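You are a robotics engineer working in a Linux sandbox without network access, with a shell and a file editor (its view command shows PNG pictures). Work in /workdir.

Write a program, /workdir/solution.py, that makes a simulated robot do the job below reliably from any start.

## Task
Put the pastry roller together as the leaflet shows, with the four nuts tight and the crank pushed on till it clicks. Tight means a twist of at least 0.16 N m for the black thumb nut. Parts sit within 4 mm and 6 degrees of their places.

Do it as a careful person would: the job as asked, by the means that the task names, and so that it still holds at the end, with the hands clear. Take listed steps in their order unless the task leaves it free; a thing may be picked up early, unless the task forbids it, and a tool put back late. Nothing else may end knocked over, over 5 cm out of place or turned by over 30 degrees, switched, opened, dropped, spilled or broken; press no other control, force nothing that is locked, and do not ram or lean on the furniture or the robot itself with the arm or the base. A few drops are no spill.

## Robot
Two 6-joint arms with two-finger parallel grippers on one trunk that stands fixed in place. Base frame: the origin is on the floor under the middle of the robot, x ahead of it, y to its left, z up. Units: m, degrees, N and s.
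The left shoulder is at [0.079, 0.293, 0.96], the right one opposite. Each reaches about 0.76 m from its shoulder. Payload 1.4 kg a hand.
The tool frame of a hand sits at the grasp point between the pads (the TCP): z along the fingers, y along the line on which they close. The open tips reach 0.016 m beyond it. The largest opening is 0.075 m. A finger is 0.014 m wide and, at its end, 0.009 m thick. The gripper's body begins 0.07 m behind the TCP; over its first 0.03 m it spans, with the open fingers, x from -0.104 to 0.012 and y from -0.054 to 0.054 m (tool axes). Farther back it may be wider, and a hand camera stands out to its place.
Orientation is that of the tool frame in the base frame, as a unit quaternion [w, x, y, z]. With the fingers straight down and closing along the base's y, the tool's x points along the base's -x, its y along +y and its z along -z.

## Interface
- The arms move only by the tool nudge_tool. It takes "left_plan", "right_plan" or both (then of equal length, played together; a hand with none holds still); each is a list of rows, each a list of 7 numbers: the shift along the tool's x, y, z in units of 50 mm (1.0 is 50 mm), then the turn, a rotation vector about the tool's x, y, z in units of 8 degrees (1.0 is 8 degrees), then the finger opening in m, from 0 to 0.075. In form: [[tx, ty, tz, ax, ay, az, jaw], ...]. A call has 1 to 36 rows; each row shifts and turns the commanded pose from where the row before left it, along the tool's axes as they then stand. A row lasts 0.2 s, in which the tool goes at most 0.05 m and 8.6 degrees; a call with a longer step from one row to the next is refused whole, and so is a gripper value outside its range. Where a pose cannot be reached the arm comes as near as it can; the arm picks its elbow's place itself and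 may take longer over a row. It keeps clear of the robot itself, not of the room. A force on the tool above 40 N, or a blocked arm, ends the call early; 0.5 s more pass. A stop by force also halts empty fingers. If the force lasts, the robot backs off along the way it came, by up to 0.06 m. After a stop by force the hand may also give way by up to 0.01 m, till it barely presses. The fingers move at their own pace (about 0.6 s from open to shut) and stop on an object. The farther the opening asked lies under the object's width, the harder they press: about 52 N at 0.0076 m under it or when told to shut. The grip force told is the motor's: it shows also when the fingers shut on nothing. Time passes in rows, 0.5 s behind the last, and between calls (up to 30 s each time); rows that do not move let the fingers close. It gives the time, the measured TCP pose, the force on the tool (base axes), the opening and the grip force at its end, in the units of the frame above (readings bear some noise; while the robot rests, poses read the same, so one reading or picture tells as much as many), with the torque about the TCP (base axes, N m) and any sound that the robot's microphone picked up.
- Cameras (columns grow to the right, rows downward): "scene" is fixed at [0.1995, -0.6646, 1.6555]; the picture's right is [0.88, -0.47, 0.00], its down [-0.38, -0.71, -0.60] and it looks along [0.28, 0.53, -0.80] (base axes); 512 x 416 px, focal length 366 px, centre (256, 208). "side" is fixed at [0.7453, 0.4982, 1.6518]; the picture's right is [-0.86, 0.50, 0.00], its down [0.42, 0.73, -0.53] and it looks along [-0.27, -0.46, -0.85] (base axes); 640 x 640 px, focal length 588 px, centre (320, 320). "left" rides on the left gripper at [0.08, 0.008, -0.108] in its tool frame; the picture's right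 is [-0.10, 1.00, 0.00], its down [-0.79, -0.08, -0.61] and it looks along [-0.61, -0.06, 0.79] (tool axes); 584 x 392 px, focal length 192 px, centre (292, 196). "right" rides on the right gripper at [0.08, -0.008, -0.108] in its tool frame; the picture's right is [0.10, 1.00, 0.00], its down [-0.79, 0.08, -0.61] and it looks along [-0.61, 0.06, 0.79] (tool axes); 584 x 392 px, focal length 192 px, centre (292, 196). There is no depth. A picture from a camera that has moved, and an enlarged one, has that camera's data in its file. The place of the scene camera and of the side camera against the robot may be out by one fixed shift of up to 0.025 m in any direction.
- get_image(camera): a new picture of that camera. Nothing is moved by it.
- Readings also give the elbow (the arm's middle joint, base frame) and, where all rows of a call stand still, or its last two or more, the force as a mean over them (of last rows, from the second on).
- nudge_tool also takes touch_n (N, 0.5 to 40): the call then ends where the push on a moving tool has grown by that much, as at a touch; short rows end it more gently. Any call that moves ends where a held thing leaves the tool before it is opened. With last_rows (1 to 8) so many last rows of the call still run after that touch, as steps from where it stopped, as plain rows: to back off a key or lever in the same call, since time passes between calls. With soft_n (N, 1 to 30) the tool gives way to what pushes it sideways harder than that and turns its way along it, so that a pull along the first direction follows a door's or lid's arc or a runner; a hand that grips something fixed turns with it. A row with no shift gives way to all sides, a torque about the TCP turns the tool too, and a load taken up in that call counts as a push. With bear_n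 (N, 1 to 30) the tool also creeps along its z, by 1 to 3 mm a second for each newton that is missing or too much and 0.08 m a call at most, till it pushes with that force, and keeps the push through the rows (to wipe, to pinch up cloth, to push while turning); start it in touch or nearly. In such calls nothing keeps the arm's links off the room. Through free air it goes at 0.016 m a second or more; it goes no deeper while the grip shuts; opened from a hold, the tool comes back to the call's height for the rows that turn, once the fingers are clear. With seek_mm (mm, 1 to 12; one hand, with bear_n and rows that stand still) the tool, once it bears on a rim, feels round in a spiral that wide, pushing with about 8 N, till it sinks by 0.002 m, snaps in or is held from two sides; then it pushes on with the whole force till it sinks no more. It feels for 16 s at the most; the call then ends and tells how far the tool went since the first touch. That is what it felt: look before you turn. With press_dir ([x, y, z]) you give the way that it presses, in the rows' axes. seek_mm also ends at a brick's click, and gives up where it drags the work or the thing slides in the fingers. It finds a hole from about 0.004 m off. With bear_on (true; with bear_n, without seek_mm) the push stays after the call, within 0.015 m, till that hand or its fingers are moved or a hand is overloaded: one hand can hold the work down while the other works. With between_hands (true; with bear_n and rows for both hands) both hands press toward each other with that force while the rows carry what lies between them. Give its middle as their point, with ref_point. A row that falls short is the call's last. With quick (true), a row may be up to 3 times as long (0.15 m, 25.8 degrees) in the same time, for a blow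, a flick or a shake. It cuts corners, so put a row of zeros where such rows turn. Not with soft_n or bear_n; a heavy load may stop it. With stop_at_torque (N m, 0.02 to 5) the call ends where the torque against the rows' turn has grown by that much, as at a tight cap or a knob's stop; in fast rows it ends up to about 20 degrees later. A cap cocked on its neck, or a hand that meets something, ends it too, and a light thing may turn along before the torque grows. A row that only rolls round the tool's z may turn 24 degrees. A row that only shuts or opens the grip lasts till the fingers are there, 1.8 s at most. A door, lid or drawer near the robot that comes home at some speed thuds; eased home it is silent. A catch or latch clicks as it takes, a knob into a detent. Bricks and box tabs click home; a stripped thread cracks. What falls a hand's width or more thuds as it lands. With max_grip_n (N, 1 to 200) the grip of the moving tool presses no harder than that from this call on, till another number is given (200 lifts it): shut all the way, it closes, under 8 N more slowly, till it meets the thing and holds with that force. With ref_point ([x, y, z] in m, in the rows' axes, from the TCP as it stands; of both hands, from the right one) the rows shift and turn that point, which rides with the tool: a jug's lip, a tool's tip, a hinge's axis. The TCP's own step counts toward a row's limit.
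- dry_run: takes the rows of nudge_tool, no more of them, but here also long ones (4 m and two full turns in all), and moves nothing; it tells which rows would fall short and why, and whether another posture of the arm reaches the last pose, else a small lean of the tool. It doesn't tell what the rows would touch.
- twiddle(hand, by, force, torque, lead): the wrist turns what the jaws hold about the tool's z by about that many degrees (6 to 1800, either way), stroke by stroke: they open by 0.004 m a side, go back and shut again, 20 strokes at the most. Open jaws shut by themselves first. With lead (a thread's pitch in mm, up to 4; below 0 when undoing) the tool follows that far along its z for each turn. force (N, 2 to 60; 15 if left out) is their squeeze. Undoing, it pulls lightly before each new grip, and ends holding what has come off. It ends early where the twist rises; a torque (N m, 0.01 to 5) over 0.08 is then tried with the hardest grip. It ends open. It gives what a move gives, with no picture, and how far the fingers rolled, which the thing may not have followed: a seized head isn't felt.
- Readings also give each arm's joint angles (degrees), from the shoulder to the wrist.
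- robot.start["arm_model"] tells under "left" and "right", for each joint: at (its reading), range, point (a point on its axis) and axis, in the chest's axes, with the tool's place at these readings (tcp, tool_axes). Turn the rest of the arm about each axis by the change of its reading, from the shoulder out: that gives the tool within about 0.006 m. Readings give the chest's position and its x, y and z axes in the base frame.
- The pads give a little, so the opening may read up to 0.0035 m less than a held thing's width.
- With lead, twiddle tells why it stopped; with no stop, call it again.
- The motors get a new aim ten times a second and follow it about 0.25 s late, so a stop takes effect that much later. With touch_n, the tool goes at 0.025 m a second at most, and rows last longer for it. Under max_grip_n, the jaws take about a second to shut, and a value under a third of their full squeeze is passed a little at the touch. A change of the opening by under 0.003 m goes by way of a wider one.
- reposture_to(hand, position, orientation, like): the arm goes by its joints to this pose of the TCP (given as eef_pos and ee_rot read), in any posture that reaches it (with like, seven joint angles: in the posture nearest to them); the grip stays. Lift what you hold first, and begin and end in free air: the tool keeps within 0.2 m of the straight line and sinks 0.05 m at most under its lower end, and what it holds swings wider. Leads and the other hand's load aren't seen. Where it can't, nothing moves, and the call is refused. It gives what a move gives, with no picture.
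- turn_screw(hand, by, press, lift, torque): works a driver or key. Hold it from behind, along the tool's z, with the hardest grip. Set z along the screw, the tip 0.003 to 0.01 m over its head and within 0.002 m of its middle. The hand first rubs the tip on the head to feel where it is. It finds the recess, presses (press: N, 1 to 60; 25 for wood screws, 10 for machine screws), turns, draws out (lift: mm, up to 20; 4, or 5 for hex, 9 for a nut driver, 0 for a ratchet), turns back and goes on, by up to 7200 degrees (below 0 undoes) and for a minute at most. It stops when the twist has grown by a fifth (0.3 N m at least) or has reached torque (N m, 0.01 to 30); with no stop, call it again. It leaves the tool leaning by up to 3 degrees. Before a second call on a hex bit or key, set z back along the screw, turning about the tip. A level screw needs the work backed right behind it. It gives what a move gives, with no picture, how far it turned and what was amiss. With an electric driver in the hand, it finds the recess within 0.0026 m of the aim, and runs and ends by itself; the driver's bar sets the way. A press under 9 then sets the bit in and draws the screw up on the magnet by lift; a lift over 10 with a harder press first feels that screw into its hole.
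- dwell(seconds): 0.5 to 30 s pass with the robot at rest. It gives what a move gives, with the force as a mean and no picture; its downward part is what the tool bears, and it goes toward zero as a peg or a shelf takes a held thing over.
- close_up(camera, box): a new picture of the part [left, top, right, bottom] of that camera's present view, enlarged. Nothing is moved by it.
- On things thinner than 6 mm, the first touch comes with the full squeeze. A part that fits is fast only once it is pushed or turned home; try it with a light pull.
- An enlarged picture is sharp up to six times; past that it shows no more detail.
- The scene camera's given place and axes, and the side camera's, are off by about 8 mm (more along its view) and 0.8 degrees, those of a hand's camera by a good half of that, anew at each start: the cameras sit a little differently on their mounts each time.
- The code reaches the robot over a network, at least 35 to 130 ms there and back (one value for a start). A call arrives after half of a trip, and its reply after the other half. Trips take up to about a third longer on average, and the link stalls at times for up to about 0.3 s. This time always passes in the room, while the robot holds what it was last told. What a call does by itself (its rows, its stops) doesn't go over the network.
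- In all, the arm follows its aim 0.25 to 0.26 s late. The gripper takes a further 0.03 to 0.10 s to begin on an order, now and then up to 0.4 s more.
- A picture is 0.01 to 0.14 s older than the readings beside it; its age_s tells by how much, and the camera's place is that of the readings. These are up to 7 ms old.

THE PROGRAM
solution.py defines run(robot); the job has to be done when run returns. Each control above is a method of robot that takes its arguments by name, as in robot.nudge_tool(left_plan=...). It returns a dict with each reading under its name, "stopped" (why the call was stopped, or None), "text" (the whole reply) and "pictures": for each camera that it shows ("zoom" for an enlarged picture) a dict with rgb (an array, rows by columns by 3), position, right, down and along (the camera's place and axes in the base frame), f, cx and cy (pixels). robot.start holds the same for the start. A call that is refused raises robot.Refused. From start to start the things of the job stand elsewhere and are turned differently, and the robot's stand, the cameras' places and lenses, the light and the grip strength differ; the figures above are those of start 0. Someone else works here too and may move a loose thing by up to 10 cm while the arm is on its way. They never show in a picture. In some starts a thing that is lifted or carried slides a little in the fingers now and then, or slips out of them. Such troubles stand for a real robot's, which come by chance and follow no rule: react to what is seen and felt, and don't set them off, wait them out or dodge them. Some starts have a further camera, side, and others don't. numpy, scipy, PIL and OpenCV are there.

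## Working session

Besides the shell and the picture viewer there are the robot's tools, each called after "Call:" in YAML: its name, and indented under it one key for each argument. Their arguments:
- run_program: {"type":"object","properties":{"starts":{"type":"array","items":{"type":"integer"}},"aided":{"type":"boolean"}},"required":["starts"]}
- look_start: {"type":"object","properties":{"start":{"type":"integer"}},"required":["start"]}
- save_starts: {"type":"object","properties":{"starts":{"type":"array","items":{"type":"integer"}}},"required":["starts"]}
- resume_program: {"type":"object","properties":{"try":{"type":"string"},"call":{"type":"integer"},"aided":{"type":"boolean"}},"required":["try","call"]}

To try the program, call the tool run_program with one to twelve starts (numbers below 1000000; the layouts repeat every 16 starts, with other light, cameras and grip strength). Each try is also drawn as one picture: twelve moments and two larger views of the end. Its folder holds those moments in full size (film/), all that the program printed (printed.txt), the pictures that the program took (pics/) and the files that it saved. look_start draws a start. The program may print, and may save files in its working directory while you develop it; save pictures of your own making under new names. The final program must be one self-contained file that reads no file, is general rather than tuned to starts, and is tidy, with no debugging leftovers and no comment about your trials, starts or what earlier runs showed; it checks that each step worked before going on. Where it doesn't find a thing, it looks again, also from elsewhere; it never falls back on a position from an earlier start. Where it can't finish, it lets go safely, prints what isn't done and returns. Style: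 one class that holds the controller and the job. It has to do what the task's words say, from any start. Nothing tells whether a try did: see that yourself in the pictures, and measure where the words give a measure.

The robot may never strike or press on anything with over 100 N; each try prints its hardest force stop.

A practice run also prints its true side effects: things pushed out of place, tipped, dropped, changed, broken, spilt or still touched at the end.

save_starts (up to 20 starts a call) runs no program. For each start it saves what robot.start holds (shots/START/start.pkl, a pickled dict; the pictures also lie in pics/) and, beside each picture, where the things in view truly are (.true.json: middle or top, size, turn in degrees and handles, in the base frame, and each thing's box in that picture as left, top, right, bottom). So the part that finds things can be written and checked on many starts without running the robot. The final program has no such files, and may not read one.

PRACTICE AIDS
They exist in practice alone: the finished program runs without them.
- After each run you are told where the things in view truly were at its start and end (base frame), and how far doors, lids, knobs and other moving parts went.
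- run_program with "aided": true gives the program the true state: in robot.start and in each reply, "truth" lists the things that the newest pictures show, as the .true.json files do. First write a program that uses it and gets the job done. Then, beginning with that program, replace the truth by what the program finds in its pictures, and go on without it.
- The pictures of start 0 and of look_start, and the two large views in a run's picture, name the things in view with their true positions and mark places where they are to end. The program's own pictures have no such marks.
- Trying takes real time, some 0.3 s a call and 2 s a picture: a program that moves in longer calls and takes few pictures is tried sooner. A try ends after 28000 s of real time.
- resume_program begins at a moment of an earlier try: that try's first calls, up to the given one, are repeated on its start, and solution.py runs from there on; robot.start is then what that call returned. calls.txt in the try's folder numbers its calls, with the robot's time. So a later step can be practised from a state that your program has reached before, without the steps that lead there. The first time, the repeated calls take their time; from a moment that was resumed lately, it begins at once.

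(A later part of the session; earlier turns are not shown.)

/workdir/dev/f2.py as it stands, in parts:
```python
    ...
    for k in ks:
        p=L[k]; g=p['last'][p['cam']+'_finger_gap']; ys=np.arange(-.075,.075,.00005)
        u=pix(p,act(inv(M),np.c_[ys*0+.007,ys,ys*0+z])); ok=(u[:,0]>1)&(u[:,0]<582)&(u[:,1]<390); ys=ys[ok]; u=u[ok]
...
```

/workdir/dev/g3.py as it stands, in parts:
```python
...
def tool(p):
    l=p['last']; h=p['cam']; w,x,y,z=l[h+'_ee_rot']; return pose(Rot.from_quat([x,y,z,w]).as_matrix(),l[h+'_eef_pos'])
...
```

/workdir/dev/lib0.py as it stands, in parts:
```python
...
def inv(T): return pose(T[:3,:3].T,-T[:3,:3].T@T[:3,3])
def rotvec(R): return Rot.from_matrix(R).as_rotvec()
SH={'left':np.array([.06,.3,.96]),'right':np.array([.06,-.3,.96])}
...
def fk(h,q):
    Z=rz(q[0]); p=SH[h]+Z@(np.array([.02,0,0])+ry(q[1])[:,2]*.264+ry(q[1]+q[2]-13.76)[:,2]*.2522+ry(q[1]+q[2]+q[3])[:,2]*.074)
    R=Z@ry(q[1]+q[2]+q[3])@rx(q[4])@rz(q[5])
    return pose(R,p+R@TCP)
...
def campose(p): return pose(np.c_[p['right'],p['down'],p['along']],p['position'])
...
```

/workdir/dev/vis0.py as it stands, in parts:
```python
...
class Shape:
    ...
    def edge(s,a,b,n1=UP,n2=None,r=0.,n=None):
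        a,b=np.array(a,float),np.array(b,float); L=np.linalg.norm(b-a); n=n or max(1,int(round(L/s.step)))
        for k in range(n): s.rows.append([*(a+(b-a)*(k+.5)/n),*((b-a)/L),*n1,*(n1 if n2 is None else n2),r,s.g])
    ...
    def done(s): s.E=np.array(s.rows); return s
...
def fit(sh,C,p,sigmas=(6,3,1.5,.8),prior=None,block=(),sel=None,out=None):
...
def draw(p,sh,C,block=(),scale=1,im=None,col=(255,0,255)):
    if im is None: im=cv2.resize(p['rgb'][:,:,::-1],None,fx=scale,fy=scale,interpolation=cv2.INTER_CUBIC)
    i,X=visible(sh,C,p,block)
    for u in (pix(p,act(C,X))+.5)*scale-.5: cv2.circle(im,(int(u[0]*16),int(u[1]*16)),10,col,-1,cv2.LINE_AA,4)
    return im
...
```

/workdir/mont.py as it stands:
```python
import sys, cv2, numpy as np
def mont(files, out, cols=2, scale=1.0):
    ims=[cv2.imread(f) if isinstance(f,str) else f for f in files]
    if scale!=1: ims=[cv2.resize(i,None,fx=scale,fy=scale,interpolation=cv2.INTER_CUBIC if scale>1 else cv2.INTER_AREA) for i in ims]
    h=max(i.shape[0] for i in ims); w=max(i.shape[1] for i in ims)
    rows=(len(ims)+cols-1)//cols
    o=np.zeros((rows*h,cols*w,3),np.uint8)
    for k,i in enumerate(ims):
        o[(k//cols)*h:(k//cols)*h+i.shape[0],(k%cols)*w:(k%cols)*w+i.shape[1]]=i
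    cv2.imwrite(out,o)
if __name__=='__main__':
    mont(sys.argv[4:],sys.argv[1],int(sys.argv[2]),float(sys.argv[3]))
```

View /workdir/v/a.png

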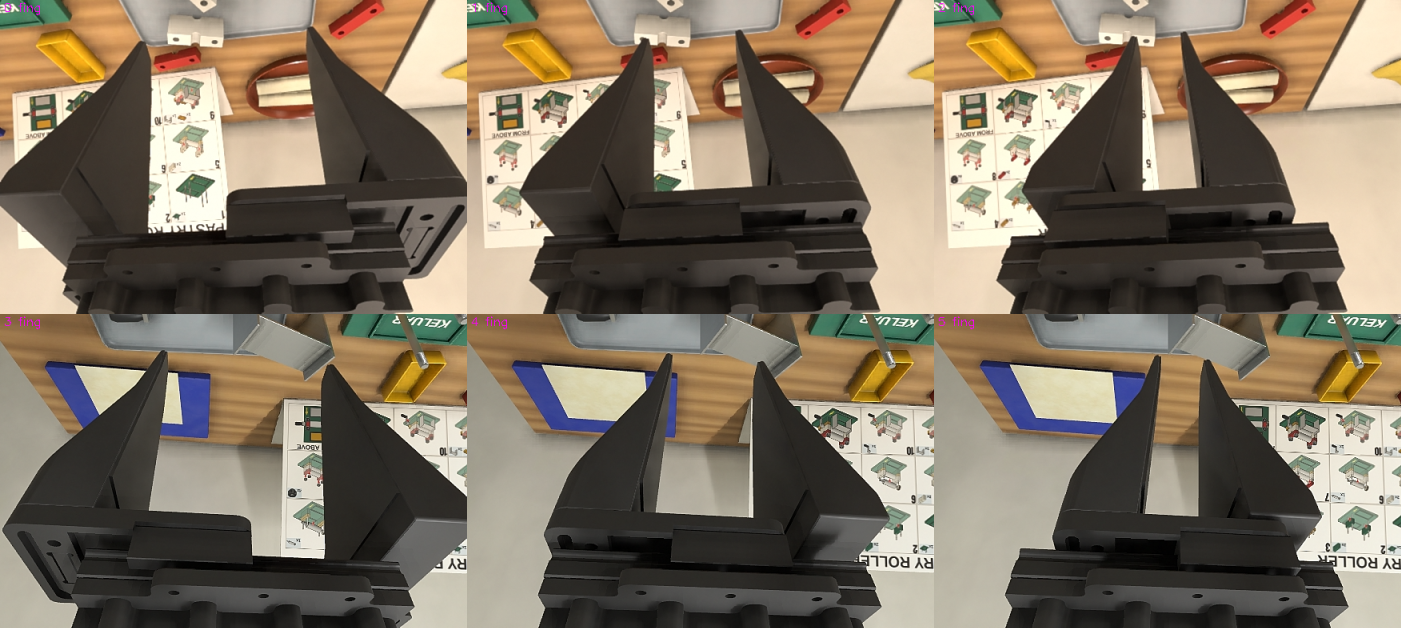

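```bash
cd /workdir; cat > dev/h2.py <<'E'
import sys; sys.path[:0]=['dev','.']
from g3 import *
from scipy.optimize import least_squares
np.set_printoptions(linewidth=200,suppress=True,precision=2)
OUT=np.array([(7,2,15.5),(7,3.3,8),(7,4.7,0),(7,6.1,-8),(7,7.4,-16),(7,11.6,-25),(7,15.7,-35.5),(7,19.5,-45)])
INN=np.array([(7,.3,16),(-5,.6,16.5),(-8,.7,13.5),(-13,.9,10),(-20,1.5,4),(-27,1.8,-2),(-34,2,-9.5),(-41,2.2,-19.5),(-46,2.5,-25)])
def fingers(g,OUT=OUT,INN=INN):
    s=Shape(.0015)
    for m in(1,-1):
        for k,P in enumerate((OUT,INN)):
            Q=(P/1e3+[0,g/2,0])*[1,m,1]; s.g=k
            for a,b in zip(Q,Q[1:]): s.edge(a,b,np.array([.6,0,-.8]))
    return s.done()
ims=[]
for st in(17,19,20,22):
  L=pickle.load(open(f'runs/006_start{st}/log.pkl','rb'))
  for h in SH:
    for p in [p for p in L if p['cam']==h][:2]:
        sh=fingers(p['last'][h+'_finger_gap']); C0=inv(campose(p))@tool(p)
        C,sc=fit(sh,C0,p,(12,8,4,2,1),prior=np.diag(1/np.array([.005]*3+[.005]*3)**2)); e=inv(C0)@C
        print(st,h,round(sc,2),e[:3,3]*1e3,np.degrees(rotvec(e[:3,:3])),inv(C0)[:3,3]*1e3,inv(C)[:3,3]*1e3,p['f'])
    ims.append(draw(p,sh,C,im=draw(p,sh,C0,col=(0,255,0))))
mont(ims,'v/a.png',3,1)
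E
python3 dev/h2.py
```

```text
17 left 0.86 [ 2.48 -2.55  1.39] [ 0.48 -0.75  0.39] [  80.26    8.3  -107.18] [  76.43    9.41 -109.66] 384.1
17 left 0.77 [ 2.2  -2.71  3.5 ] [ 0.38 -0.18  0.6 ] [  80.15    8.08 -107.19] [  77.71    9.25 -111.  ] 384.1
17 right 0.83 [-2.02  6.97 -1.05] [-0.55 -1.13 -0.77] [  79.39   -7.54 -108.29] [  79.45  -12.41 -108.96] 384.1
17 right 0.77 [-3.29  7.19  2.83] [-0.6  -0.49 -1.22] [  79.58   -7.82 -108.35] [  82.2   -12.08 -112.04] 384.1
19 left 0.85 [ 0.52  0.33 -0.08] [ 0.37 -0.37  0.39] [  80.84    8.11 -107.37] [  79.66    6.53 -107.86] 384.1
19 left 0.78 [0.02 0.5  2.56] [0.35 0.15 0.53] [  80.72    8.13 -107.29] [  81.04    6.21 -109.68] 384.1
19 right 0.78 [-10.93   2.49   5.86] [-0.56 -0.39 -0.36] [  79.83   -7.8  -108.18] [  90.04   -8.59 -114.75] 384.1
19 right 0.38 [  1.89  -1.91 -11.99] [-0.43 -1.04  0.64] [  79.83   -7.59 -108.31] [ 76.11  -5.82 -97.76] 384.1
20 left 0.88 [-3.92  2.09 12.43] [ 0.   -0.31  0.42] [  80.35    8.27 -106.89] [  83.67    5.57 -119.78] 384.1
20 left 0.82 [-4.95  1.93 15.8 ] [0.07 0.12 0.64] [  80.3     8.54 -106.89] [  85.58    5.5  -122.51] 384.1
20 right 0.88 [-1.11 -6.29  1.5 ] [-0.04 -1.2   0.2 ] [  79.74   -7.38 -109.07] [  78.51   -1.3  -112.24] 384.1
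20 right 0.78 [-1.42 -6.22  4.11] [ 0.02 -0.53  0.25] [  79.76   -7.49 -108.97] [  80.12   -1.66 -113.83] 384.1
22 left 0.83 [ 3.17  1.94 -0.72] [ 0.13 -1.05  0.31] [  79.89    7.29 -107.15] [  74.78    4.7  -107.82] 384.1
22 left 0.81 [1.99 1.86 3.15] [ 0.16 -0.33  0.49] [  79.88    7.48 -107.15] [  77.3     4.64 -110.76] 384.1
22 right 0.86 [-2.45 -0.81 -3.15] [-0.42 -0.83 -0.38] [  79.64   -7.83 -108.33] [  80.6    -5.71 -106.4 ] 384.1
22 right 0.73 [-3.08 -0.62 -0.15] [-0.46 -0.16 -0.72] [  79.71   -7.54 -108.45] [  82.58   -5.01 -108.58] 384.1
```

View /workdir/v/a.png

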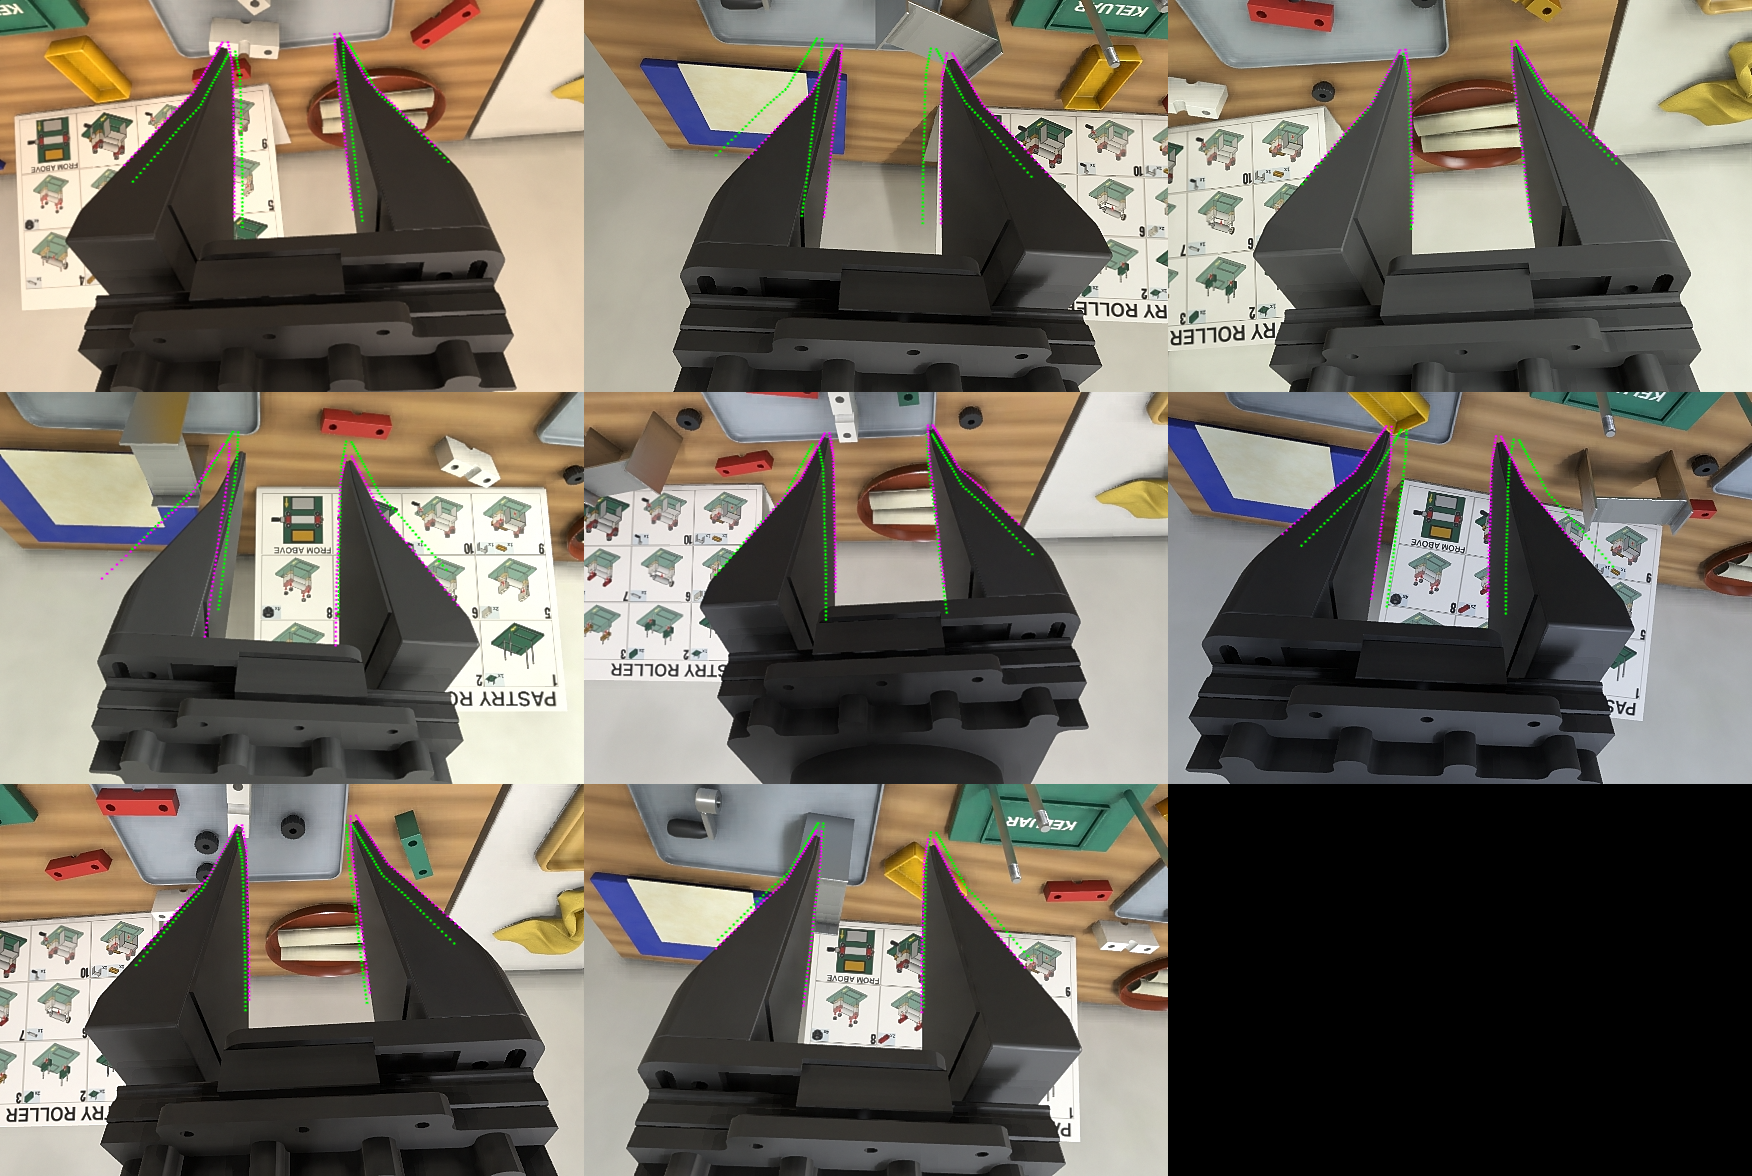

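```bash
mkdir -p /workdir/src; cd /workdir/src; cat > a_geo.py <<'E'
"""Puts the pastry roller together.

Every part is a small edge model that is fitted to the hand cameras' pictures.  The machine's
base doubles as the target on which the arms calibrate themselves.  Poses are 4 x 4 matrices in
metres, angles are in degrees, and the drawings of the parts are in millimetres.
"""
from types import SimpleNamespace as Record

import cv2
import numpy as np
from scipy.spatial import ConvexHull
from scipy.spatial.transform import Rotation

MM = 1e-3
X, Y, Z = range(3)
EX, EY, EZ = AXES = np.eye(3)
SIDE = {"left": 1, "right": -1}
norm = np.linalg.norm


# ------------------------------------------------------------------------------------ geometry

def unit(v):
    return v / (norm(v, axis=-1, keepdims=True) + 1e-12)


def shift(x=0.0, y=0.0, z=0.0):
    offset = np.stack(np.broadcast_arrays(x, y, z), -1)
    pose = np.tile(np.eye(4), offset.shape[:-1] + (1, 1))
    pose[..., :3, 3] = offset
    return pose


def turn(axis, degrees):
    angle = np.radians(degrees)
    pose = np.tile(np.eye(4), np.shape(angle) + (1, 1))
    i, j = (axis + 1) % 3, (axis + 2) % 3
    pose[..., i, i] = pose[..., j, j] = np.cos(angle)
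    pose[..., j, i], pose[..., i, j] = np.sin(angle), -np.sin(angle)
    return pose


def inv(pose):
    return np.linalg.inv(pose)


def origin(pose):
    return pose[..., :3, 3]


def act(pose, points):
    return points @ np.swapaxes(pose[..., :3, :3], -1, -2) + pose[..., None, :3, 3]


def twist(x):
    """The pose that belongs to a shift and a rotation vector in degrees."""
    x = np.asarray(x, float)
    pose = shift(x[..., 0], x[..., 1], x[..., 2])
    spin = Rotation.from_rotvec(x[..., 3:].reshape(-1, 3), degrees=True)
    pose[..., :3, :3] = spin.as_matrix().reshape(x.shape[:-1] + (3, 3))
    return pose


def untwist(pose):
    spin = Rotation.from_matrix(pose[..., :3, :3].reshape(-1, 3, 3)).as_rotvec(degrees=True)
    return np.concatenate([origin(pose), spin.reshape(pose.shape[:-2] + (3,))], -1)


def apart(a, b):
    """The distance and the angle between two poses."""
    x = untwist(inv(a) @ b)
    return norm(x[..., :3], axis=-1), norm(x[..., 3:], axis=-1)


def between(a, b, fractions):
    return a @ twist(np.outer(fractions, untwist(inv(a) @ b)))


def grid(*axes):
    return [a.ravel() for a in np.meshgrid(*axes, indexing="ij")]


def spread(shifts, turns, pose=np.eye(4)):
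    """The covariance of a pose in its own axes, from deviations (mm, degrees) in outer axes."""
    back = np.kron(np.eye(2), pose[:3, :3].T)
    return back @ np.diag(np.r_[np.ones(3) * shifts * MM, np.ones(3) * turns] ** 2) @ back.T


# ---------------------------------------------------------------------------------- kinematics

SHOULDER = {hand: np.array([0.06, 0.3 * side, 0.96]) for hand, side in SIDE.items()}
HIP, UPPER_ARM, FOREARM, WRIST, ELBOW_BEND = 0.02, 0.264, 0.2522, 0.074, 13.76
FLANGE_TO_TCP = shift(0.044, 0, 0.1663)
JOINT_LOW = np.array([-115, -80, 24, -87, -87, -118])
JOINT_HIGH = np.array([115, 116, 170, 87, 87, 118])
JOINT_FRICTION = np.array([0.2, 0.5, 0.35, 0.3, 0.28, 0.3])


def link_pitches(q):
    return np.cumsum(q[..., 1:4], -1) - [0, ELBOW_BEND, 0]


def forward(hand, q):
    """The tool's pose, the elbow and the wrist for the joint angles q."""
    swing = shift(*SHOULDER[hand]) @ turn(Z, q[..., 0]) @ shift(HIP)
    links = swing[..., None, :, :] @ turn(Y, link_pitches(q))
    lengths = np.array([[UPPER_ARM], [FOREARM], [WRIST]])
    joints = origin(swing)[..., None, :] + np.cumsum(links[..., :3, 2] * lengths, -2)
    flange = links[..., 2, :, :] @ turn(X, q[..., 4]) @ turn(Z, q[..., 5])
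    flange[..., :3, 3] = joints[..., 2, :]
    return flange @ FLANGE_TO_TCP, joints[..., 0, :], joints[..., 1, :]


def to_polar(q):
    """Joint angles as swing, the wrist's radius and height, pitch and the last two joints."""
    pitch = link_pitches(q)
    radius = np.sin(np.radians(pitch[..., :2])) @ [UPPER_ARM, FOREARM]
    height = np.cos(np.radians(pitch[..., :2])) @ [UPPER_ARM, FOREARM]
    return np.stack([q[..., 0], radius, height, pitch[..., 2], q[..., 4], q[..., 5]], -1)


def from_polar(p):
    swing, radius, height, pitch, lean, roll = np.moveaxis(p, -1, 0)
    fold = (radius ** 2 + height ** 2 - UPPER_ARM ** 2 - FOREARM ** 2) / (2 * UPPER_ARM * FOREARM)
    fold = np.arccos(np.clip(fold, -1, 1))
    shoulder = np.degrees(np.arctan2(radius, height)
                          - np.arctan2(FOREARM * np.sin(fold), UPPER_ARM + FOREARM * np.cos(fold)))
    elbow = np.degrees(fold) + ELBOW_BEND
    return np.stack([swing, shoulder, elbow, pitch - shoulder - elbow, lean, roll], -1)


def backward(hand, pose):
    """The joint angles for a pose of the tool; beyond the joints' limits if it is out of reach."""
    flange = pose @ inv(FLANGE_TO_TCP)
    x, y, z = np.moveaxis(origin(flange) - SHOULDER[hand], -1, 0)
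    swing = np.degrees(np.arctan2(y, x))
    m = turn(Z, -swing) @ flange
    pitch = np.arctan2(m[..., 0, 2], m[..., 2, 2]) % (2 * np.pi)
    lean = np.arcsin(np.clip(-m[..., 1, 2], -1, 1))
    roll = np.arctan2(m[..., 1, 0], m[..., 1, 1])
    return from_polar(np.stack([swing, np.hypot(x, y) - HIP - WRIST * np.sin(pitch),
                                z - WRIST * np.cos(pitch), *np.degrees([pitch, lean, roll])], -1))


def slack(q):
    """How far the tightest joint is from its limit."""
    return np.minimum(q - JOINT_LOW, JOINT_HIGH - q).min(-1)


def hanging(yaw, pitch=0.0, roll=0.0):
    """A tool that points down, then leans away from its camera's side by the pitch."""
    return turn(Z, yaw) @ turn(Y, 180 - np.asarray(pitch)) @ turn(X, roll)


# An arm's errors: joint offsets, sag of three links, place of its foot, place of its tool.
ARM_ERRORS = np.r_[0.7, 1.0, 1.5, 2.5, 1.7, 2.2, 0.4, 0.4, 0.4,
                   7 * MM, 4 * MM, 4 * MM, 0.6, 0.8, 0.5, 3 * MM, 3 * MM, 3 * MM, 0.4, 0.4, 0.4]


def joint_errors(q, errors):
    sag = errors[..., 6:9] * np.sin(np.radians(link_pitches(q)))
    return errors[..., :6] + sag @ np.eye(6)[1:4]


def foot_error(hand, errors):
    return shift(*SHOULDER[hand]) @ twist(errors[..., 9:15]) @ shift(*-SHOULDER[hand])


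def true_pose(hand, q, errors):
    tool = forward(hand, q + joint_errors(q, errors))[0]
    return foot_error(hand, errors) @ tool @ twist(errors[..., 15:])


def true_joints(hand, pose, errors):
    q = backward(hand, inv(foot_error(hand, errors)) @ pose @ inv(twist(errors[15:])))
    return q - joint_errors(q - errors[:6], errors)


E
cat > b_shape.py <<'E'
# -------------------------------------------------------------------------------------- shapes
# A shape has edges (point, tangent, the normals of two faces, radius of a rod's outline),
# convex solids, and spots of paint (point, normal, colour).

GREEN, GOLD, WHITE, RED, BLACK, STEEL = range(6)


def piece(edges=(), solids=(), paint=()):
    return Record(edges=list(edges), solids=list(solids), paint=list(paint))


def join(*pieces):
    return piece(*(sum((getattr(p, key) for p in pieces), []) for key in vars(piece())))


def lines(points, face=EZ, other=None, radius=0.0, step=2.5):
    points, edges = np.array(points, float), []
    for a, b in zip(points, points[1:]):
        count = max(1, round(norm(b - a) / step))
        edges += [np.r_[a + (b - a) * (k + 0.5) / count, unit(b - a), face,
                        face if other is None else other, radius] for k in range(count)]
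    return piece(edges)


def rectangle(x0, x1, y0, y1, z, step=2.5):
    return lines([(x0, y0, z), (x1, y0, z), (x1, y1, z), (x0, y1, z), (x0, y0, z)], step=step)


def spokes(axis, count):
    angle = np.arange(count)[:, None] * 2 * np.pi / count
    return np.roll(np.abs(axis), 1) * np.cos(angle) + np.roll(np.abs(axis), 2) * np.sin(angle)


def ring(centre, face, radius, rim=False):
    return piece([np.r_[centre + radius * d, np.cross(face, d), face, d if rim else face, 0]
                  for d in spokes(face, max(12, round(2.2 * radius)))])


def spots(points, normal, colour):
    return piece(paint=[np.r_[p, normal, colour] for p in points])


def box(low, high, colour=None, step=2.5):
    """A box; its edges are left out if the step is None."""
    ends = np.array([low, high], float)
    pieces = [piece(solids=[np.stack(grid(*ends.T), 1)])]
    for axis in range(3):
        u, v = (axis + 1) % 3, (axis + 2) % 3
        for i, j in zip(*grid((0, 1), (0, 1))) if step else ():
            edge = ends.copy()
            edge[:, u], edge[:, v] = ends[i, u], ends[j, v]
            pieces.append(lines(edge, AXES[u] * (2 * i - 1), AXES[v] * (2 * j - 1), step=step))
        for i in (0, 1) if colour is not None else ():
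            where = [[i] if k == axis else (0.15, 0.38, 0.62, 0.85) if extent > 50 else (0.2, 0.8)
                     for k, extent in enumerate(ends[1] - ends[0])]
            pieces.append(spots(ends[0] + np.stack(grid(*where), 1) * (ends[1] - ends[0]),
                                AXES[axis] * (2 * i - 1), colour))
    return join(*pieces)


def rod(a, b, radius, colour=None, ends=(True, True), step=2.5):
    a, b = np.array(a, float), np.array(b, float)
    axis = unit(b - a)
    around = spokes(axis, 10)
    pieces = [piece(solids=[np.r_[a + radius * around, b + radius * around]])]
    pieces += [lines([a, b], np.zeros(3), radius=r, step=step) for r in (radius, -radius) if step]
    for end, face, drawn in zip((a, b), (-axis, axis), ends):
        if drawn:
            pieces.append(ring(end, face, radius, rim=True))
        if drawn and colour is not None:
            pieces.append(spots(end + 0.7 * radius * around, face, colour))
    if colour is not None:
        pieces += [spots([a + (b - a) * k + radius * d for k in (0.3, 0.7)], d, colour)
                   for d in around]
    return join(*pieces)


def shape(*pieces, **facts):
    whole = join(*pieces)
    edges, paint = np.reshape(whole.edges, (-1, 13)), np.reshape(whole.paint, (-1, 7))
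    edges[:, [0, 1, 2, 12]] *= MM
    paint[:, :3] *= MM
    solids = [np.array(corners, float) * MM for corners in whole.solids]
    planes = [np.resize(np.unique(ConvexHull(corners).equations.round(6), axis=0), (12, 4))
              for corners in solids]
    return Record(edges=edges, paint=paint, solids=solids, planes=np.reshape(planes, (-1, 12, 4)),
                  corners=np.concatenate(solids or [edges[:, :3]]), **facts)


def skin(solids, step):
    """Points all over the surface of some solids."""
    points = []
    for corners in solids:
        for a, b, c in corners[ConvexHull(corners).simplices]:
            count = int(np.ceil(max(norm(a - b), norm(b - c), norm(c - a)) / step))
            u, v = grid(*[np.linspace(0, 1, count + 1)] * 2)
            points.append((a + np.outer(u, b - a) + np.outer(v, c - a))[u + v < 1.001])
    points = np.concatenate(points)
    first = np.unique(np.round(points / step), axis=0, return_index=True)[1]
    return np.concatenate([points[first], *solids])


STUDS = [(x, y) for x in (70, -70) for y in (28, -28)]
PLATE_TOP, STUD_TOP = 15, 145
FRAMES = {"pan": (45.2, 110.8), "feed table": (-109.2, -46.3)}


def base_shape():
    pieces = [box((-94.6, -114.8, 2), (94.6, 114.8, PLATE_TOP), GREEN, step=5)]
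    for x, y in STUDS:
        pieces += [rod((x, y, PLATE_TOP), (x, y, STUD_TOP - 1), 3.95, ends=(False, False), step=7),
                   ring(np.array([x, y, STUD_TOP]), EZ, 3)]
    for y0, y1 in FRAMES.values():
        pieces += [rectangle(-58.6, 58.6, y0, y1, 19.8, step=7),
                   rectangle(-56.1, 56.1, y0 + 2.5, y1 - 2.5, 19.8, step=7)]
    arrow = [(-3.5, -105.3), (3.5, -105.3), (3.5, -78.1), (9.4, -78.1), (0, -54.2), (-9.4, -78.1),
             (-3.5, -78.1), (-3.5, -105.3)]
    pieces += [lines([(78.2 + x, y, 16) for x, y in arrow]),
               spots([(78.2, y, 16) for y in range(-100, -62, 3)], EZ, GOLD)]
    return shape(*pieces, anchor=(0, 0, PLATE_TOP, GREEN), period=360, grain=8)


def block_shape(height, colour, grooves):
    pieces = [box((-11, -40, 0), (11, 40, height), colour)]
    for z, face in ((0, -EZ), (height, EZ)):
        pieces += [ring(np.array([0, y, z]), face, 5) for y in (28, -28)]
        if z in grooves:
            pieces[0].edges = [e for e in pieces[0].edges if abs(e[1]) > 6.6 or e[2] != z]
            pieces += [lines([(-11, y, z), (11, y, z)], face) for y in (6.6, -6.6)]
            pieces += [lines([(11 * side, 6.6 * np.cos(a), z - 6.6 * np.sin(a) * face[2])
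                              for a in np.linspace(0, np.pi, 7)], EX * side, face)
                       for side in (1, -1)]
    return shape(*pieces, anchor=(0, 14, height / 2, colour), period=180, grain=4)


def roller_shape(end):
    return shape(rod((-56, 0, 0), (56, 0, 0), 19.4, STEEL),
                 rod((56, 0, 0), (end, 0, 0), 6, ends=(False, True), step=1.2),
                 rod((-84, 0, 0), (-56, 0, 0), 6, ends=(False, False)),
                 rod((-95, 0, 0), (-84, 0, 0), 21.3, WHITE),
                 anchor=(-89.5, 0, 0, WHITE), period=360, grain=5)


def nut_shape():
    return shape(rod((0, 0, 4), (0, 0, 18), 13.8, BLACK),
                 rod((0, 0, 0), (0, 0, 4), 9.2, ends=(True, False)),
                 ring(18 * EZ, EZ, 4.5), ring(0 * EZ, -EZ, 4.5),
                 anchor=(0, 0, 11, BLACK), period=0, grain=3)


def crank_shape():
    return shape(rod((0, 0, 0), (22, 0, 0), 13, STEEL), ring(0 * EX, -EX, 6.3),
                 box((15, 12, -7), (21, 62, 7)),
                 rod((30, 54, 0), (60, 54, 0), 10.3, BLACK, ends=(False, False)),
                 rod((60, 54, 0), (66, 54, 0), 7, ends=(False, True), step=None),
                 anchor=(45, 54, 0, BLACK), period=360, grain=4)


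def pan_shape():
    walls = [((-54, -27, 0), (54, -25, 26)), ((-54, 25, 0), (54, 27, 26)),
             ((-54, -27, 0), (-52, 27, 26)), ((52, -27, 0), (54, 27, 26))]
    outside = box((-54, -27, 0), (54, 27, 26), GOLD, step=3)
    return shape(piece(outside.edges, paint=outside.paint), rectangle(-52, 52, -25, 25, 26, step=3),
                 *[box(low, high, step=None) for low, high in walls],
                 anchor=(0, 0, 13, GOLD), period=180, grain=5)


def feed_table_shape():
    return shape(box((-54, -27, 0), (-51.5, 27, 94), step=4),
                 box((51.5, -27, 0), (54, 27, 94), step=4),
                 box((-51.5, -27, 77.5), (51.5, 27, 80), STEEL, step=4),
                 anchor=(0, 0, 80, STEEL), period=180, grain=6)


SHAPES = {"base": base_shape(),
          "riser": block_shape(40, GREEN, ()),
          "lower bearing": block_shape(20, GOLD, (20,)),
          "middle bearing": block_shape(40, WHITE, (0, 40)),
          "cap": block_shape(20, RED, (0,)),
          "long roller": roller_shape(100), "short roller": roller_shape(82),
          "nut": nut_shape(), "pan": pan_shape(), "feed table": feed_table_shape(),
          "crank": crank_shape()}

# The outline of a finger as the hand's camera sees it; y counts from the pad.
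FINGER_OUTLINE = [(7, 19.5, -45), (7, 15.7, -35.5), (7, 11.6, -25), (7, 7.4, -16), (7, 6.1, -8),
                  (7, 4.7, 0), (7, 3.3, 8), (7, 2, 15.5), (7, 0.3, 16), (-5, 0.6, 16.5),
                  (-8, 0.7, 13.5), (-13, 0.9, 10), (-20, 1.5, 4), (-27, 1.8, -2), (-34, 2, -9.5),
                  (-41, 2.2, -19.5), (-46, 2.5, -25)]
# Its sections: z, the x of its back, its thickness.
FINGER_SECTIONS = [(16, -7, 9), (-16, -41, 9), (-60, -104, 22)]
FINGER = shape(*[piece(solids=[[(x, y, z) for z, back, thick in FINGER_SECTIONS[k:k + 2]
                                for x in (7, back) for y in (0, thick)]]) for k in (0, 1)])
PALM = shape(box((-104, -54, -100), (12, 54, -60), step=None),
             rod((-44, 0, -260), (-44, 0, -100), 42, ends=(False, False), step=None),
             box((64, -26, -140), (104, 26, -94), step=None),
             box((0, -15, -150), (64, 15, -112), step=None))
FINGER_SKIN, PALM_SKIN = skin(FINGER.solids, 7 * MM), skin(PALM.solids, 11 * MM)


def finger_poses(gap):
    return [np.diag([1, side, 1, 1]) @ shift(y=gap / 2) for side in (1, -1)]


def hand_skin(gap):
    return np.concatenate([PALM_SKIN, *(act(pose, FINGER_SKIN) for pose in finger_poses(gap))])


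def fingers_shape(gap):
    return shape(*[lines((np.array(FINGER_OUTLINE) + [0, gap / MM / 2, 0]) * [1, side, 1],
                         np.array([0.6, 0, -0.8]), step=1.5) for side in (1, -1)])


E
cat > c_vis.py <<'E'
# -------------------------------------------------------------------------------------- vision
# A picture has rgb, f, centre, the camera's pose, and the planes of the solids that block its view.

def planes_at(body, pose):
    return body.planes @ inv(pose)


def hidden(planes, eye, points):
    """Which points lie behind or deep inside one of the solids."""
    if not len(planes) or not len(points):
        return np.zeros(len(points), bool)
    rate = (planes[..., :3].reshape(-1, 3) @ (points - eye).T).reshape(len(planes), 12, -1)
    rate[np.abs(rate) < 1e-12] = 1e-12
    t = -(planes[..., :3] @ eye + planes[..., 3] + 0.4 * MM)[..., None] / rate
    enter, leave = np.where(rate < 0, t, 0).max(1), np.where(rate > 0, t, 1).min(1)
    return (enter < leave).any(0)


def project(picture, points):
    local = (points - origin(picture.pose)) @ picture.pose[:3, :3]
    return local[..., :2] / np.maximum(local[..., 2:], 0.01) * picture.f + picture.centre


def inside(picture, pixels, border=3):
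    return ((pixels > border) & (pixels < np.array(picture.rgb.shape[1::-1]) - 1 - border)).all(-1)


def outline(body, pose, picture):
    """The points and tangents of the edges that face the camera, in the body's own frame."""
    eye, edges = origin(inv(pose) @ picture.pose), body.edges
    sight, tangent, radius = eye - edges[:, :3], edges[:, 3:6], edges[:, 12:]
    across = np.cross(tangent, sight)
    sine = np.clip(np.abs(radius) / (norm(across, axis=1, keepdims=True) + 1e-9), 0, 0.99)
    across, sight = unit(across), unit(sight)
    points = (edges[:, :3] + across * radius * np.sqrt(1 - sine ** 2)
              + np.cross(across, tangent) * np.abs(radius) * sine)
    facing = np.maximum((sight * edges[:, 6:9]).sum(1), (sight * edges[:, 9:12]).sum(1)) > 0.08
    seen = (facing | (radius[:, 0] != 0)) & (np.abs((sight * tangent).sum(1)) < 0.97)
    seen[seen] = ~hidden(body.planes, eye, points[seen])
    return points[seen], tangent[seen]


def in_view(picture, points, blocks=None):
    seen = inside(picture, project(picture, points))
    blocks = picture.blocks if blocks is None else np.concatenate([picture.blocks, blocks])
    seen[seen] = ~hidden(blocks, origin(picture.pose), points[seen])
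    return seen


def painted(body, pose, picture):
    """The spots of paint that face the camera."""
    sight = unit(origin(inv(pose) @ picture.pose) - body.paint[:, :3])
    paint = body.paint[(sight * body.paint[:, 3:6]).sum(1) > 0.2]
    return paint[:, :3], paint[:, 6].astype(int)


def sample(image, pixels):
    pixels = pixels.astype(np.float32)
    return cv2.remap(image, pixels[..., 0], pixels[..., 1], cv2.INTER_LINEAR,
                     borderMode=cv2.BORDER_REPLICATE)


def edges_near(picture, pixels, tangents, reach):
    """The offsets and strengths of the strongest picture edges across each model edge."""
    stride = max(1.0, reach / 12)
    steps = np.arange(-np.ceil(reach / stride) - 2, np.ceil(reach / stride) + 3) * stride
    across = pixels[:, None] + steps[:, None] * (tangents[:, ::-1] * [-1, 1])[:, None]
    colours = sum(sample(picture.smooth, across + k * tangents[:, None])
                  for k in (-1.5, 0, 1.5)) / 3
    slope = norm(colours[:, 2:] - colours[:, :-2], axis=2) / (norm(colours[:, 1:-1], axis=2) + 60)
    before, here, after = slope[:, :-2], slope[:, 1:-1], slope[:, 2:]
    peak = np.where((here > before) & (here >= after) & (here > 0.02), here, 0)
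    bend = np.minimum(before - 2 * here + after, -1e-6)
    offsets = steps[2:-2] + stride * np.clip(0.5 * (before - after) / bend, -0.5, 0.5)
    best = np.argsort(-peak, 1)[:, :4]
    peak = np.take_along_axis(peak, best, 1)
    return np.take_along_axis(offsets, best, 1), peak ** 2 / (peak ** 2 + 0.07 ** 2)


def fit(body, pose, pictures, covariance, widths, blocks=None, mean=None):
    """Moves a body till its edges lie on those of the pictures.

    The widths (mm) are the ever narrower bands in which edges are looked for.  Gives the pose, the
    share of the edges that were found, the share that was in view, and the pictures' information.
    """
    mean, stiffness = pose if mean is None else mean, inv(covariance)
    found = Record(pose=pose, score=0.0, share=0.0, information=np.zeros((6, 6)))
    for width in widths:
        bands, found.share = [], 0.0
        for picture in pictures:
            points, tangents = outline(body, pose, picture)
            seen = in_view(picture, act(pose, points), blocks)
            if seen.sum() < 8:
                continue
            found.share = max(found.share, seen.mean())
            points, tangents = points[seen], tangents[seen]
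            pixels = project(picture, act(pose, points))
            along = unit(project(picture, act(pose, points + tangents * MM)) - pixels)
            depth = np.median(act(inv(picture.pose) @ pose, points)[:, 2])
            sigma = max(0.8, width * MM * picture.f / depth)
            offsets, strength = edges_near(picture, pixels, along, 2.5 * sigma + 1)
            across = along[:, ::-1] * [-1, 1]
            bands.append((picture, points, across, (pixels * across).sum(1)[:, None] + offsets,
                          strength, sigma))
        if not bands:
            return found
        for _ in range(4):
            information, pull, support = np.zeros((6, 6)), np.zeros(6), []
            for picture, points, across, goals, strength, sigma in bands:
                to_camera = inv(picture.pose) @ pose
                local = act(to_camera, points)
                miss = goals - (project(picture, act(pose, points)) * across).sum(1)[:, None]
                votes = strength * np.exp(-0.5 * (miss / sigma) ** 2)
                total = votes.sum(1)
                weight = total / (total + 0.1) / sigma ** 2 / 3
                slope = np.c_[across, -(across * local[:, :2]).sum(1) / local[:, 2]]
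                slope = picture.f / local[:, 2:] * slope @ to_camera[:3, :3]
                slope = np.c_[slope, np.radians(np.cross(points, slope))]
                information += slope.T @ (slope * weight[:, None])
                pull += slope.T @ (weight * (votes * miss).sum(1) / (total + 1e-12))
                support.append(votes.max(1))
            pull += stiffness @ untwist(inv(pose) @ mean)
            pose = pose @ twist(np.linalg.solve(information + stiffness, pull))
        found.pose, found.score, found.information = pose, np.concatenate(support).mean(), information
    return found


def ramp(value, none, full):
    return np.clip((value - none) / (full - none), 0, 1)


def colour_maps(picture):
    """How much each pixel looks like each of the parts' colours."""
    if picture.colours is None:
        rgb = picture.smooth / picture.white + 4
        r, g, b = np.moveaxis(rgb, -1, 0)
        bright = rgb.max(-1) / np.percentile(rgb.max(-1), 70)
        pale = rgb.min(-1) / rgb.max(-1)
        picture.colours = np.stack([
            ramp(g / r, 1.15, 1.4) * ramp(g / b, 0.9, 1.05),
            ramp(b / g, 0.55, 0.4) * ramp(g / r, 0.5, 0.6) * ramp(g / r, 1.15, 1.0),
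            ramp(pale, 0.65, 0.78) * ramp(bright, 0.6, 0.95),
            ramp(r / g, 1.7, 2.1),
            ramp(bright, 0.6, 0.42) * ramp(pale, 0.55, 0.7),
            ramp(pale, 0.5, 0.7)]).astype(np.float32)
    return picture.colours


def colour_match(body, pose, picture, blocks=None):
    points, colours = painted(body, pose, picture)
    seen = in_view(picture, act(pose, points), blocks)
    if not seen.any():
        return 0.0
    u, v = project(picture, act(pose, points[seen])).round().astype(int).T
    return float(colour_maps(picture)[colours[seen], v, u].mean())


def edge_maps(picture, reach):
    """For eight directions: how strong an edge of that direction lies near each pixel."""
    level = norm(picture.smooth, axis=2) + 60
    dx, dy = (cv2.Sobel(picture.smooth, cv2.CV_32F, *order, ksize=1) for order in ((1, 0), (0, 1)))
    xx, xy, yy = (cv2.GaussianBlur((a * b).sum(2) / level ** 2, (0, 0), 0.8)
                  for a, b in ((dx, dx), (dx, dy), (dy, dy)))
    power, direction = np.hypot(xx - yy, 2 * xy), np.arctan2(2 * xy, xx - yy)
    strength = power / (power + 0.08 ** 2)
    disc = cv2.getStructuringElement(cv2.MORPH_ELLIPSE, (2 * max(1, round(reach / 2)) + 1,) * 2)
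    maps = [strength * ramp(-np.cos(direction - k * np.pi / 4), 0.3, 0.9) for k in range(8)]
    return np.stack([cv2.GaussianBlur(cv2.dilate(m.astype(np.float32), disc), (0, 0), reach / 3)
                     for m in maps])


def sweep(body, rest, picture, area, count):
    """The best few poses of a body that rests as given, anywhere in the area (x0, x1, y0, y1)."""
    grain, colours = body.grain * MM, colour_maps(picture)
    anchor = act(rest, np.array([body.anchor[:3]]) * MM)[0]
    places = np.stack(grid(np.arange(*area[:2], grain), np.arange(*area[2:], grain), anchor[2:]), 1)
    pixels = project(picture, places)
    seen = inside(picture, pixels)
    u, v = pixels[seen].astype(int).T
    places = places[seen][cv2.blur(colours[body.anchor[3]], (5, 5))[v, u] > 0.35]
    places = places[in_view(picture, places)]
    if not len(places):
        return []
    depth = np.median(norm(places - origin(picture.pose), axis=1))
    edges = edge_maps(picture, max(2.0, grain * picture.f / depth))
    size = norm(act(rest, body.corners)[:, :2] - anchor[:2], axis=1).max()
    period = body.period if abs(rest[2, 2]) > 0.9 else 360
    yaws = np.linspace(0, period, 1 + int(np.radians(period) * size / grain / 1.5), endpoint=False)
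    poses = turn(Z, yaws) @ shift(*-anchor) @ rest
    scores = np.zeros((len(places), len(yaws)))
    cells = np.unique(np.floor(places[:, :2] / 0.12), axis=0, return_inverse=True)[1].ravel()
    height, width = picture.rgb.shape[:2]

    def gather(maps, layers, points, where):
        u, v = np.moveaxis(project(picture, where[:, None] + points) + 0.5, -1, 0).astype(int)
        within = (u >= 0) & (u < width) & (v >= 0) & (v < height)
        return (maps[layers, v.clip(0, height - 1), u.clip(0, width - 1)] * within).mean(1)

    for cell in range(cells.max() + 1):
        where = places[cells == cell]
        middle = where.mean(0)
        for k, pose in enumerate(poses):
            points, tangents = outline(body, shift(*middle) @ pose, picture)
            few = slice(None, None, len(points) // 70 + 1)
            points, ahead = act(pose, points[few]), act(pose, points[few] + tangents[few] * MM)
            du, dv = (project(picture, middle + ahead) - project(picture, middle + points)).T
            bins = np.round(np.arctan2(dv, du) * 8 / np.pi).astype(int) % 8
            dabs, hues = painted(body, shift(*middle) @ pose, picture)
            scores[cells == cell, k] = (gather(edges, bins, points, where)
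                                        * (0.3 + gather(colours, hues, act(pose, dabs), where)))
    best = []
    while len(best) < count and scores.max() > 0.25:
        i, k = np.unravel_index(scores.argmax(), scores.shape)
        best.append(shift(*places[i]) @ poses[k])
        near = norm(places - places[i], axis=1) < max(0.02, 0.45 * size)
        alike = np.abs((yaws - yaws[k] + period / 2) % max(period, 1) - period / 2) < 35
        scores[np.ix_(near, alike)] = 0
    return best


E
cd /workdir; cat src/a_geo.py src/b_shape.py src/c_vis.py > dev/core.py; cat > dev/t1.py <<'E'
import sys,time; sys.path[:0]=['dev','.']
t=time.time(); from core import *; print('import',time.time()-t)
import lib0
q=np.array([[10,20,90,50,12,-40.],[-30,50,60,20,-20,100]])
for a in q: print(np.abs(forward('left',a)[0]-lib0.fk('left',a)).max())
print(backward('right',forward('right',q)[0]))
e=np.random.default_rng(0).normal(0,ARM_ERRORS); print(true_joints('left',true_pose('left',q,e),e))
print({k:(len(s.edges),len(s.paint)) for k,s in SHAPES.items()},len(FINGER_SKIN),len(PALM_SKIN))
for b in [FINGER,PALM]+list(SHAPES.values()): print([len(np.unique(ConvexHull(c).equations.round(6),axis=0)) for c in b.solids])
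E
python3 dev/t1.py
```

```text
import 0.8734519481658936
0.0
1.1102230246251565e-16
[[ 10.  20.  90.  50.  12. -40.]
 [-30.  50.  60.  20. -20. 100.]]
[[ 10.          19.99847474  90.00041651  49.99787921  12.
  -40.        ]
 [-30.          49.99767158  60.00059233  19.99821958 -20.
  100.        ]]
{'base': (791, 77), 'riser': (276, 40), 'lower bearing': (262, 40), 'middle bearing': (312, 40), 'cap': (262, 40), 'long roller': (387, 80), 'short roller': (357, 80), 'nut': (120, 40), 'pan': (356, 64), 'feed table': (476, 64), 'crank': (241, 60)} 319 1060
[6, 6]
[6, 12, 6, 6]
[6, 12, 12, 12, 12]
[6]
[6]
[6]
[6]
[12, 12, 12, 12]
[12, 12, 12, 12]
[12, 12]
[6, 6, 6, 6]
[6, 6, 6]
[12, 6, 12, 12]
```

```bash
cd /workdir; cat > dev/h3.py <<'E'
import sys,pickle; sys.path[:0]=['dev','.']
from core import *
import g3,lib0
from scipy.optimize import least_squares
from mont import mont
np.set_printoptions(linewidth=200,suppress=True,precision=1)
def mk(p):
    P=Record(rgb=p['rgb'],smooth=cv2.GaussianBlur(p['rgb'].astype(np.float32),(0,0),.7),f=p['f'],centre=np.array([p['cx'],p['cy']])-.5,blocks=np.zeros((0,12,4)),colours=None)
    P.pose=twist(untwist(inv(g3.tool(p))@lib0.campose(p))); P.gap=p['last'][p['cam']+'_finger_gap']; return P
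H=[]
for st in(17,19,20,22):
  L=pickle.load(open(f'runs/006_start{st}/log.pkl','rb'))
  for h in SIDE:
    ps=[mk(p) for p in L if p['cam']==h]
    for p in ps: p.pose=ps[0].pose
    cov=spread(np.array([4,4,8]),.3,inv(ps[0].pose)); b=fingers_shape(ps[0].gap)
    best=max((fit(b,shift(*(ps[0].pose[:3,:3]@np.array(d)*MM)),ps[:1],cov,(3,1.5,.7,.3),mean=np.eye(4)) for d in zip(*grid((-5,0,5),(-5,0,5),(0,)))),key=lambda f:f.score)
    print(st,h,best.score,untwist(best.pose)*[1e3,1e3,1e3,1,1,1]); H.append([ps,untwist(best.pose)*[1e3,1e3,1e3,1,1,1]])
N0=np.array(FINGER_OUTLINE,float); N=N0.copy(); K=len(N)
fr=np.array([.15,.5,.85])
def pts(N,gap):
    out=[];tan=[]
    for s in(1,-1):
        Q=(N*MM+[0,gap/2,0])*[1,s,1]; out.append((Q[:-1,None]+(Q[1:]-Q[:-1])[:,None]*fr[:,None]).reshape(-1,3)); tan.append(np.repeat(unit(Q[1:]-Q[:-1]),3,0))
    return np.concatenate(out),np.concatenate(tan)
S=np.array([1e-3]*3+[1]*3)
for sg in(4,3,2,1.5,1,1):
    A=[]
    for k,(ps,x) in enumerate(H):
        for p in ps:
            P,T=pts(N,p.gap); W=twist(x*S); u=project(p,act(W,P)); t=unit(project(p,act(W,P+T*MM))-u); n=t[:,::-1]*[-1,1]
            o,s=edges_near(p,u,t,2.5*sg+1); v=s*np.exp(-.5*(o/sg)**2); j=v.argmax(1); i=np.arange(len(j))
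            A.append((k,p,n,(u*n).sum(1)+o[i,j],np.sqrt(v[i,j])*inside(p,u)))
    def res(z):
        N=z[:3*K].reshape(K,3); xs=z[3*K:].reshape(-1,6); W=twist(xs*S); r=[]
        for k,p,n,g,w in A: r.append(w*((project(p,act(W[k],pts(N,p.gap)[0]))*n).sum(1)-g))
        sig=np.ones((K,3))*1.5; sig[:9,0]=.2; sig[8,2]=.1
        return np.r_[np.concatenate(r),((N-N0)/sig).ravel(),(xs/[5,4,6,.3,.3,.3]).ravel()]
    r=least_squares(res,np.r_[N.ravel(),np.ravel([x for _,x in H])],loss='soft_l1',max_nfev=6); N=r.x[:3*K].reshape(K,3)
    for h,x in zip(H,r.x[3*K:].reshape(-1,6)): h[1]=x
    print(sg,r.cost)
print(np.array([x for _,x in H]),np.mean([x for _,x in H],0)); print([tuple(map(float,n.round(1))) for n in N])
ims=[]
for ps,x in H[:2]:
  for p in ps:
    im=p.rgb[:,:,::-1].copy()
    for u in project(p,act(twist(x*S),pts(N,p.gap)[0])): cv2.circle(im,(int(u[0]*16),int(u[1]*16)),10,(255,0,255),-1,cv2.LINE_AA,4)
    ims.append(im[:260])
mont(ims,'v/a.png',3,1)
E
python3 dev/h3.py
```

```text
17 left 0.7690849846909392 [ 2.6 -2.6  0.7  0.4 -0.7  0.2]
17 right 0.7167662253448293 [-1.9  7.1 -1.5 -0.4 -1.  -0.5]
19 left 0.8092196531045507 [ 0.6  0.3 -0.5  0.3 -0.3  0.3]
19 right 0.707326694198945 [-10.9   2.6   5.4  -0.6  -0.4  -0.3]
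20 left 0.8335109808165675 [-3.9  2.  11.8 -0.  -0.3  0.3]
20 right 0.7859801946744606 [-1.  -6.3  0.9 -0.1 -1.1  0.2]
22 left 0.7552098692768482 [ 3.2  1.9 -1.2  0.1 -0.9  0.2]
22 right 0.7819460613983972 [-2.4 -0.8 -3.7 -0.4 -0.8 -0.3]
4 337.81124325554634
3 154.37643158099672
2 138.65552960367296
1.5 125.52902125675259
1 109.00556463862091
1 107.87410443228734
[[  1.9  -2.7  -1.1   0.   -0.   -0.1]
 [ -2.9   7.1  -3.4  -0.   -0.6  -0.3]
 [ -0.2   0.3  -2.3   0.1   0.4   0.2]
 [-11.7   2.5   3.2  -0.2   0.3  -0.2]
 [ -4.7   2.   10.   -0.2   0.4   0.2]
 [ -1.7  -6.2  -1.1   0.1  -0.7   0.4]
 [  2.3   1.9  -2.9  -0.1  -0.5   0.1]
 [ -3.3  -0.8  -5.5  -0.2  -0.2  -0.2]] [-2.5  0.5 -0.4 -0.1 -0.1  0. ]
[(7.0, 21.6, -44.4), (7.0, 17.7, -35.0), (7.0, 13.3, -24.5), (7.0, 8.3, -12.5), (6.9, 7.2, -8.9), (6.9, 5.6, 0.2), (6.9, 4.2, 8.3), (7.0, 2.6, 16.8), (6.9, 0.1, 16.0), (-3.9, 0.3, 17.6), (-7.5, 0.2, 13.1), (-11.5, 0.2, 8.6), (-17.1, 0.2, 2.7), (-23.8, 0.6, -5.2), (-30.7, 1.2, -12.2), (-38.7, 1.7, -21.4), (-43.9, 2.1, -26.9)]
```

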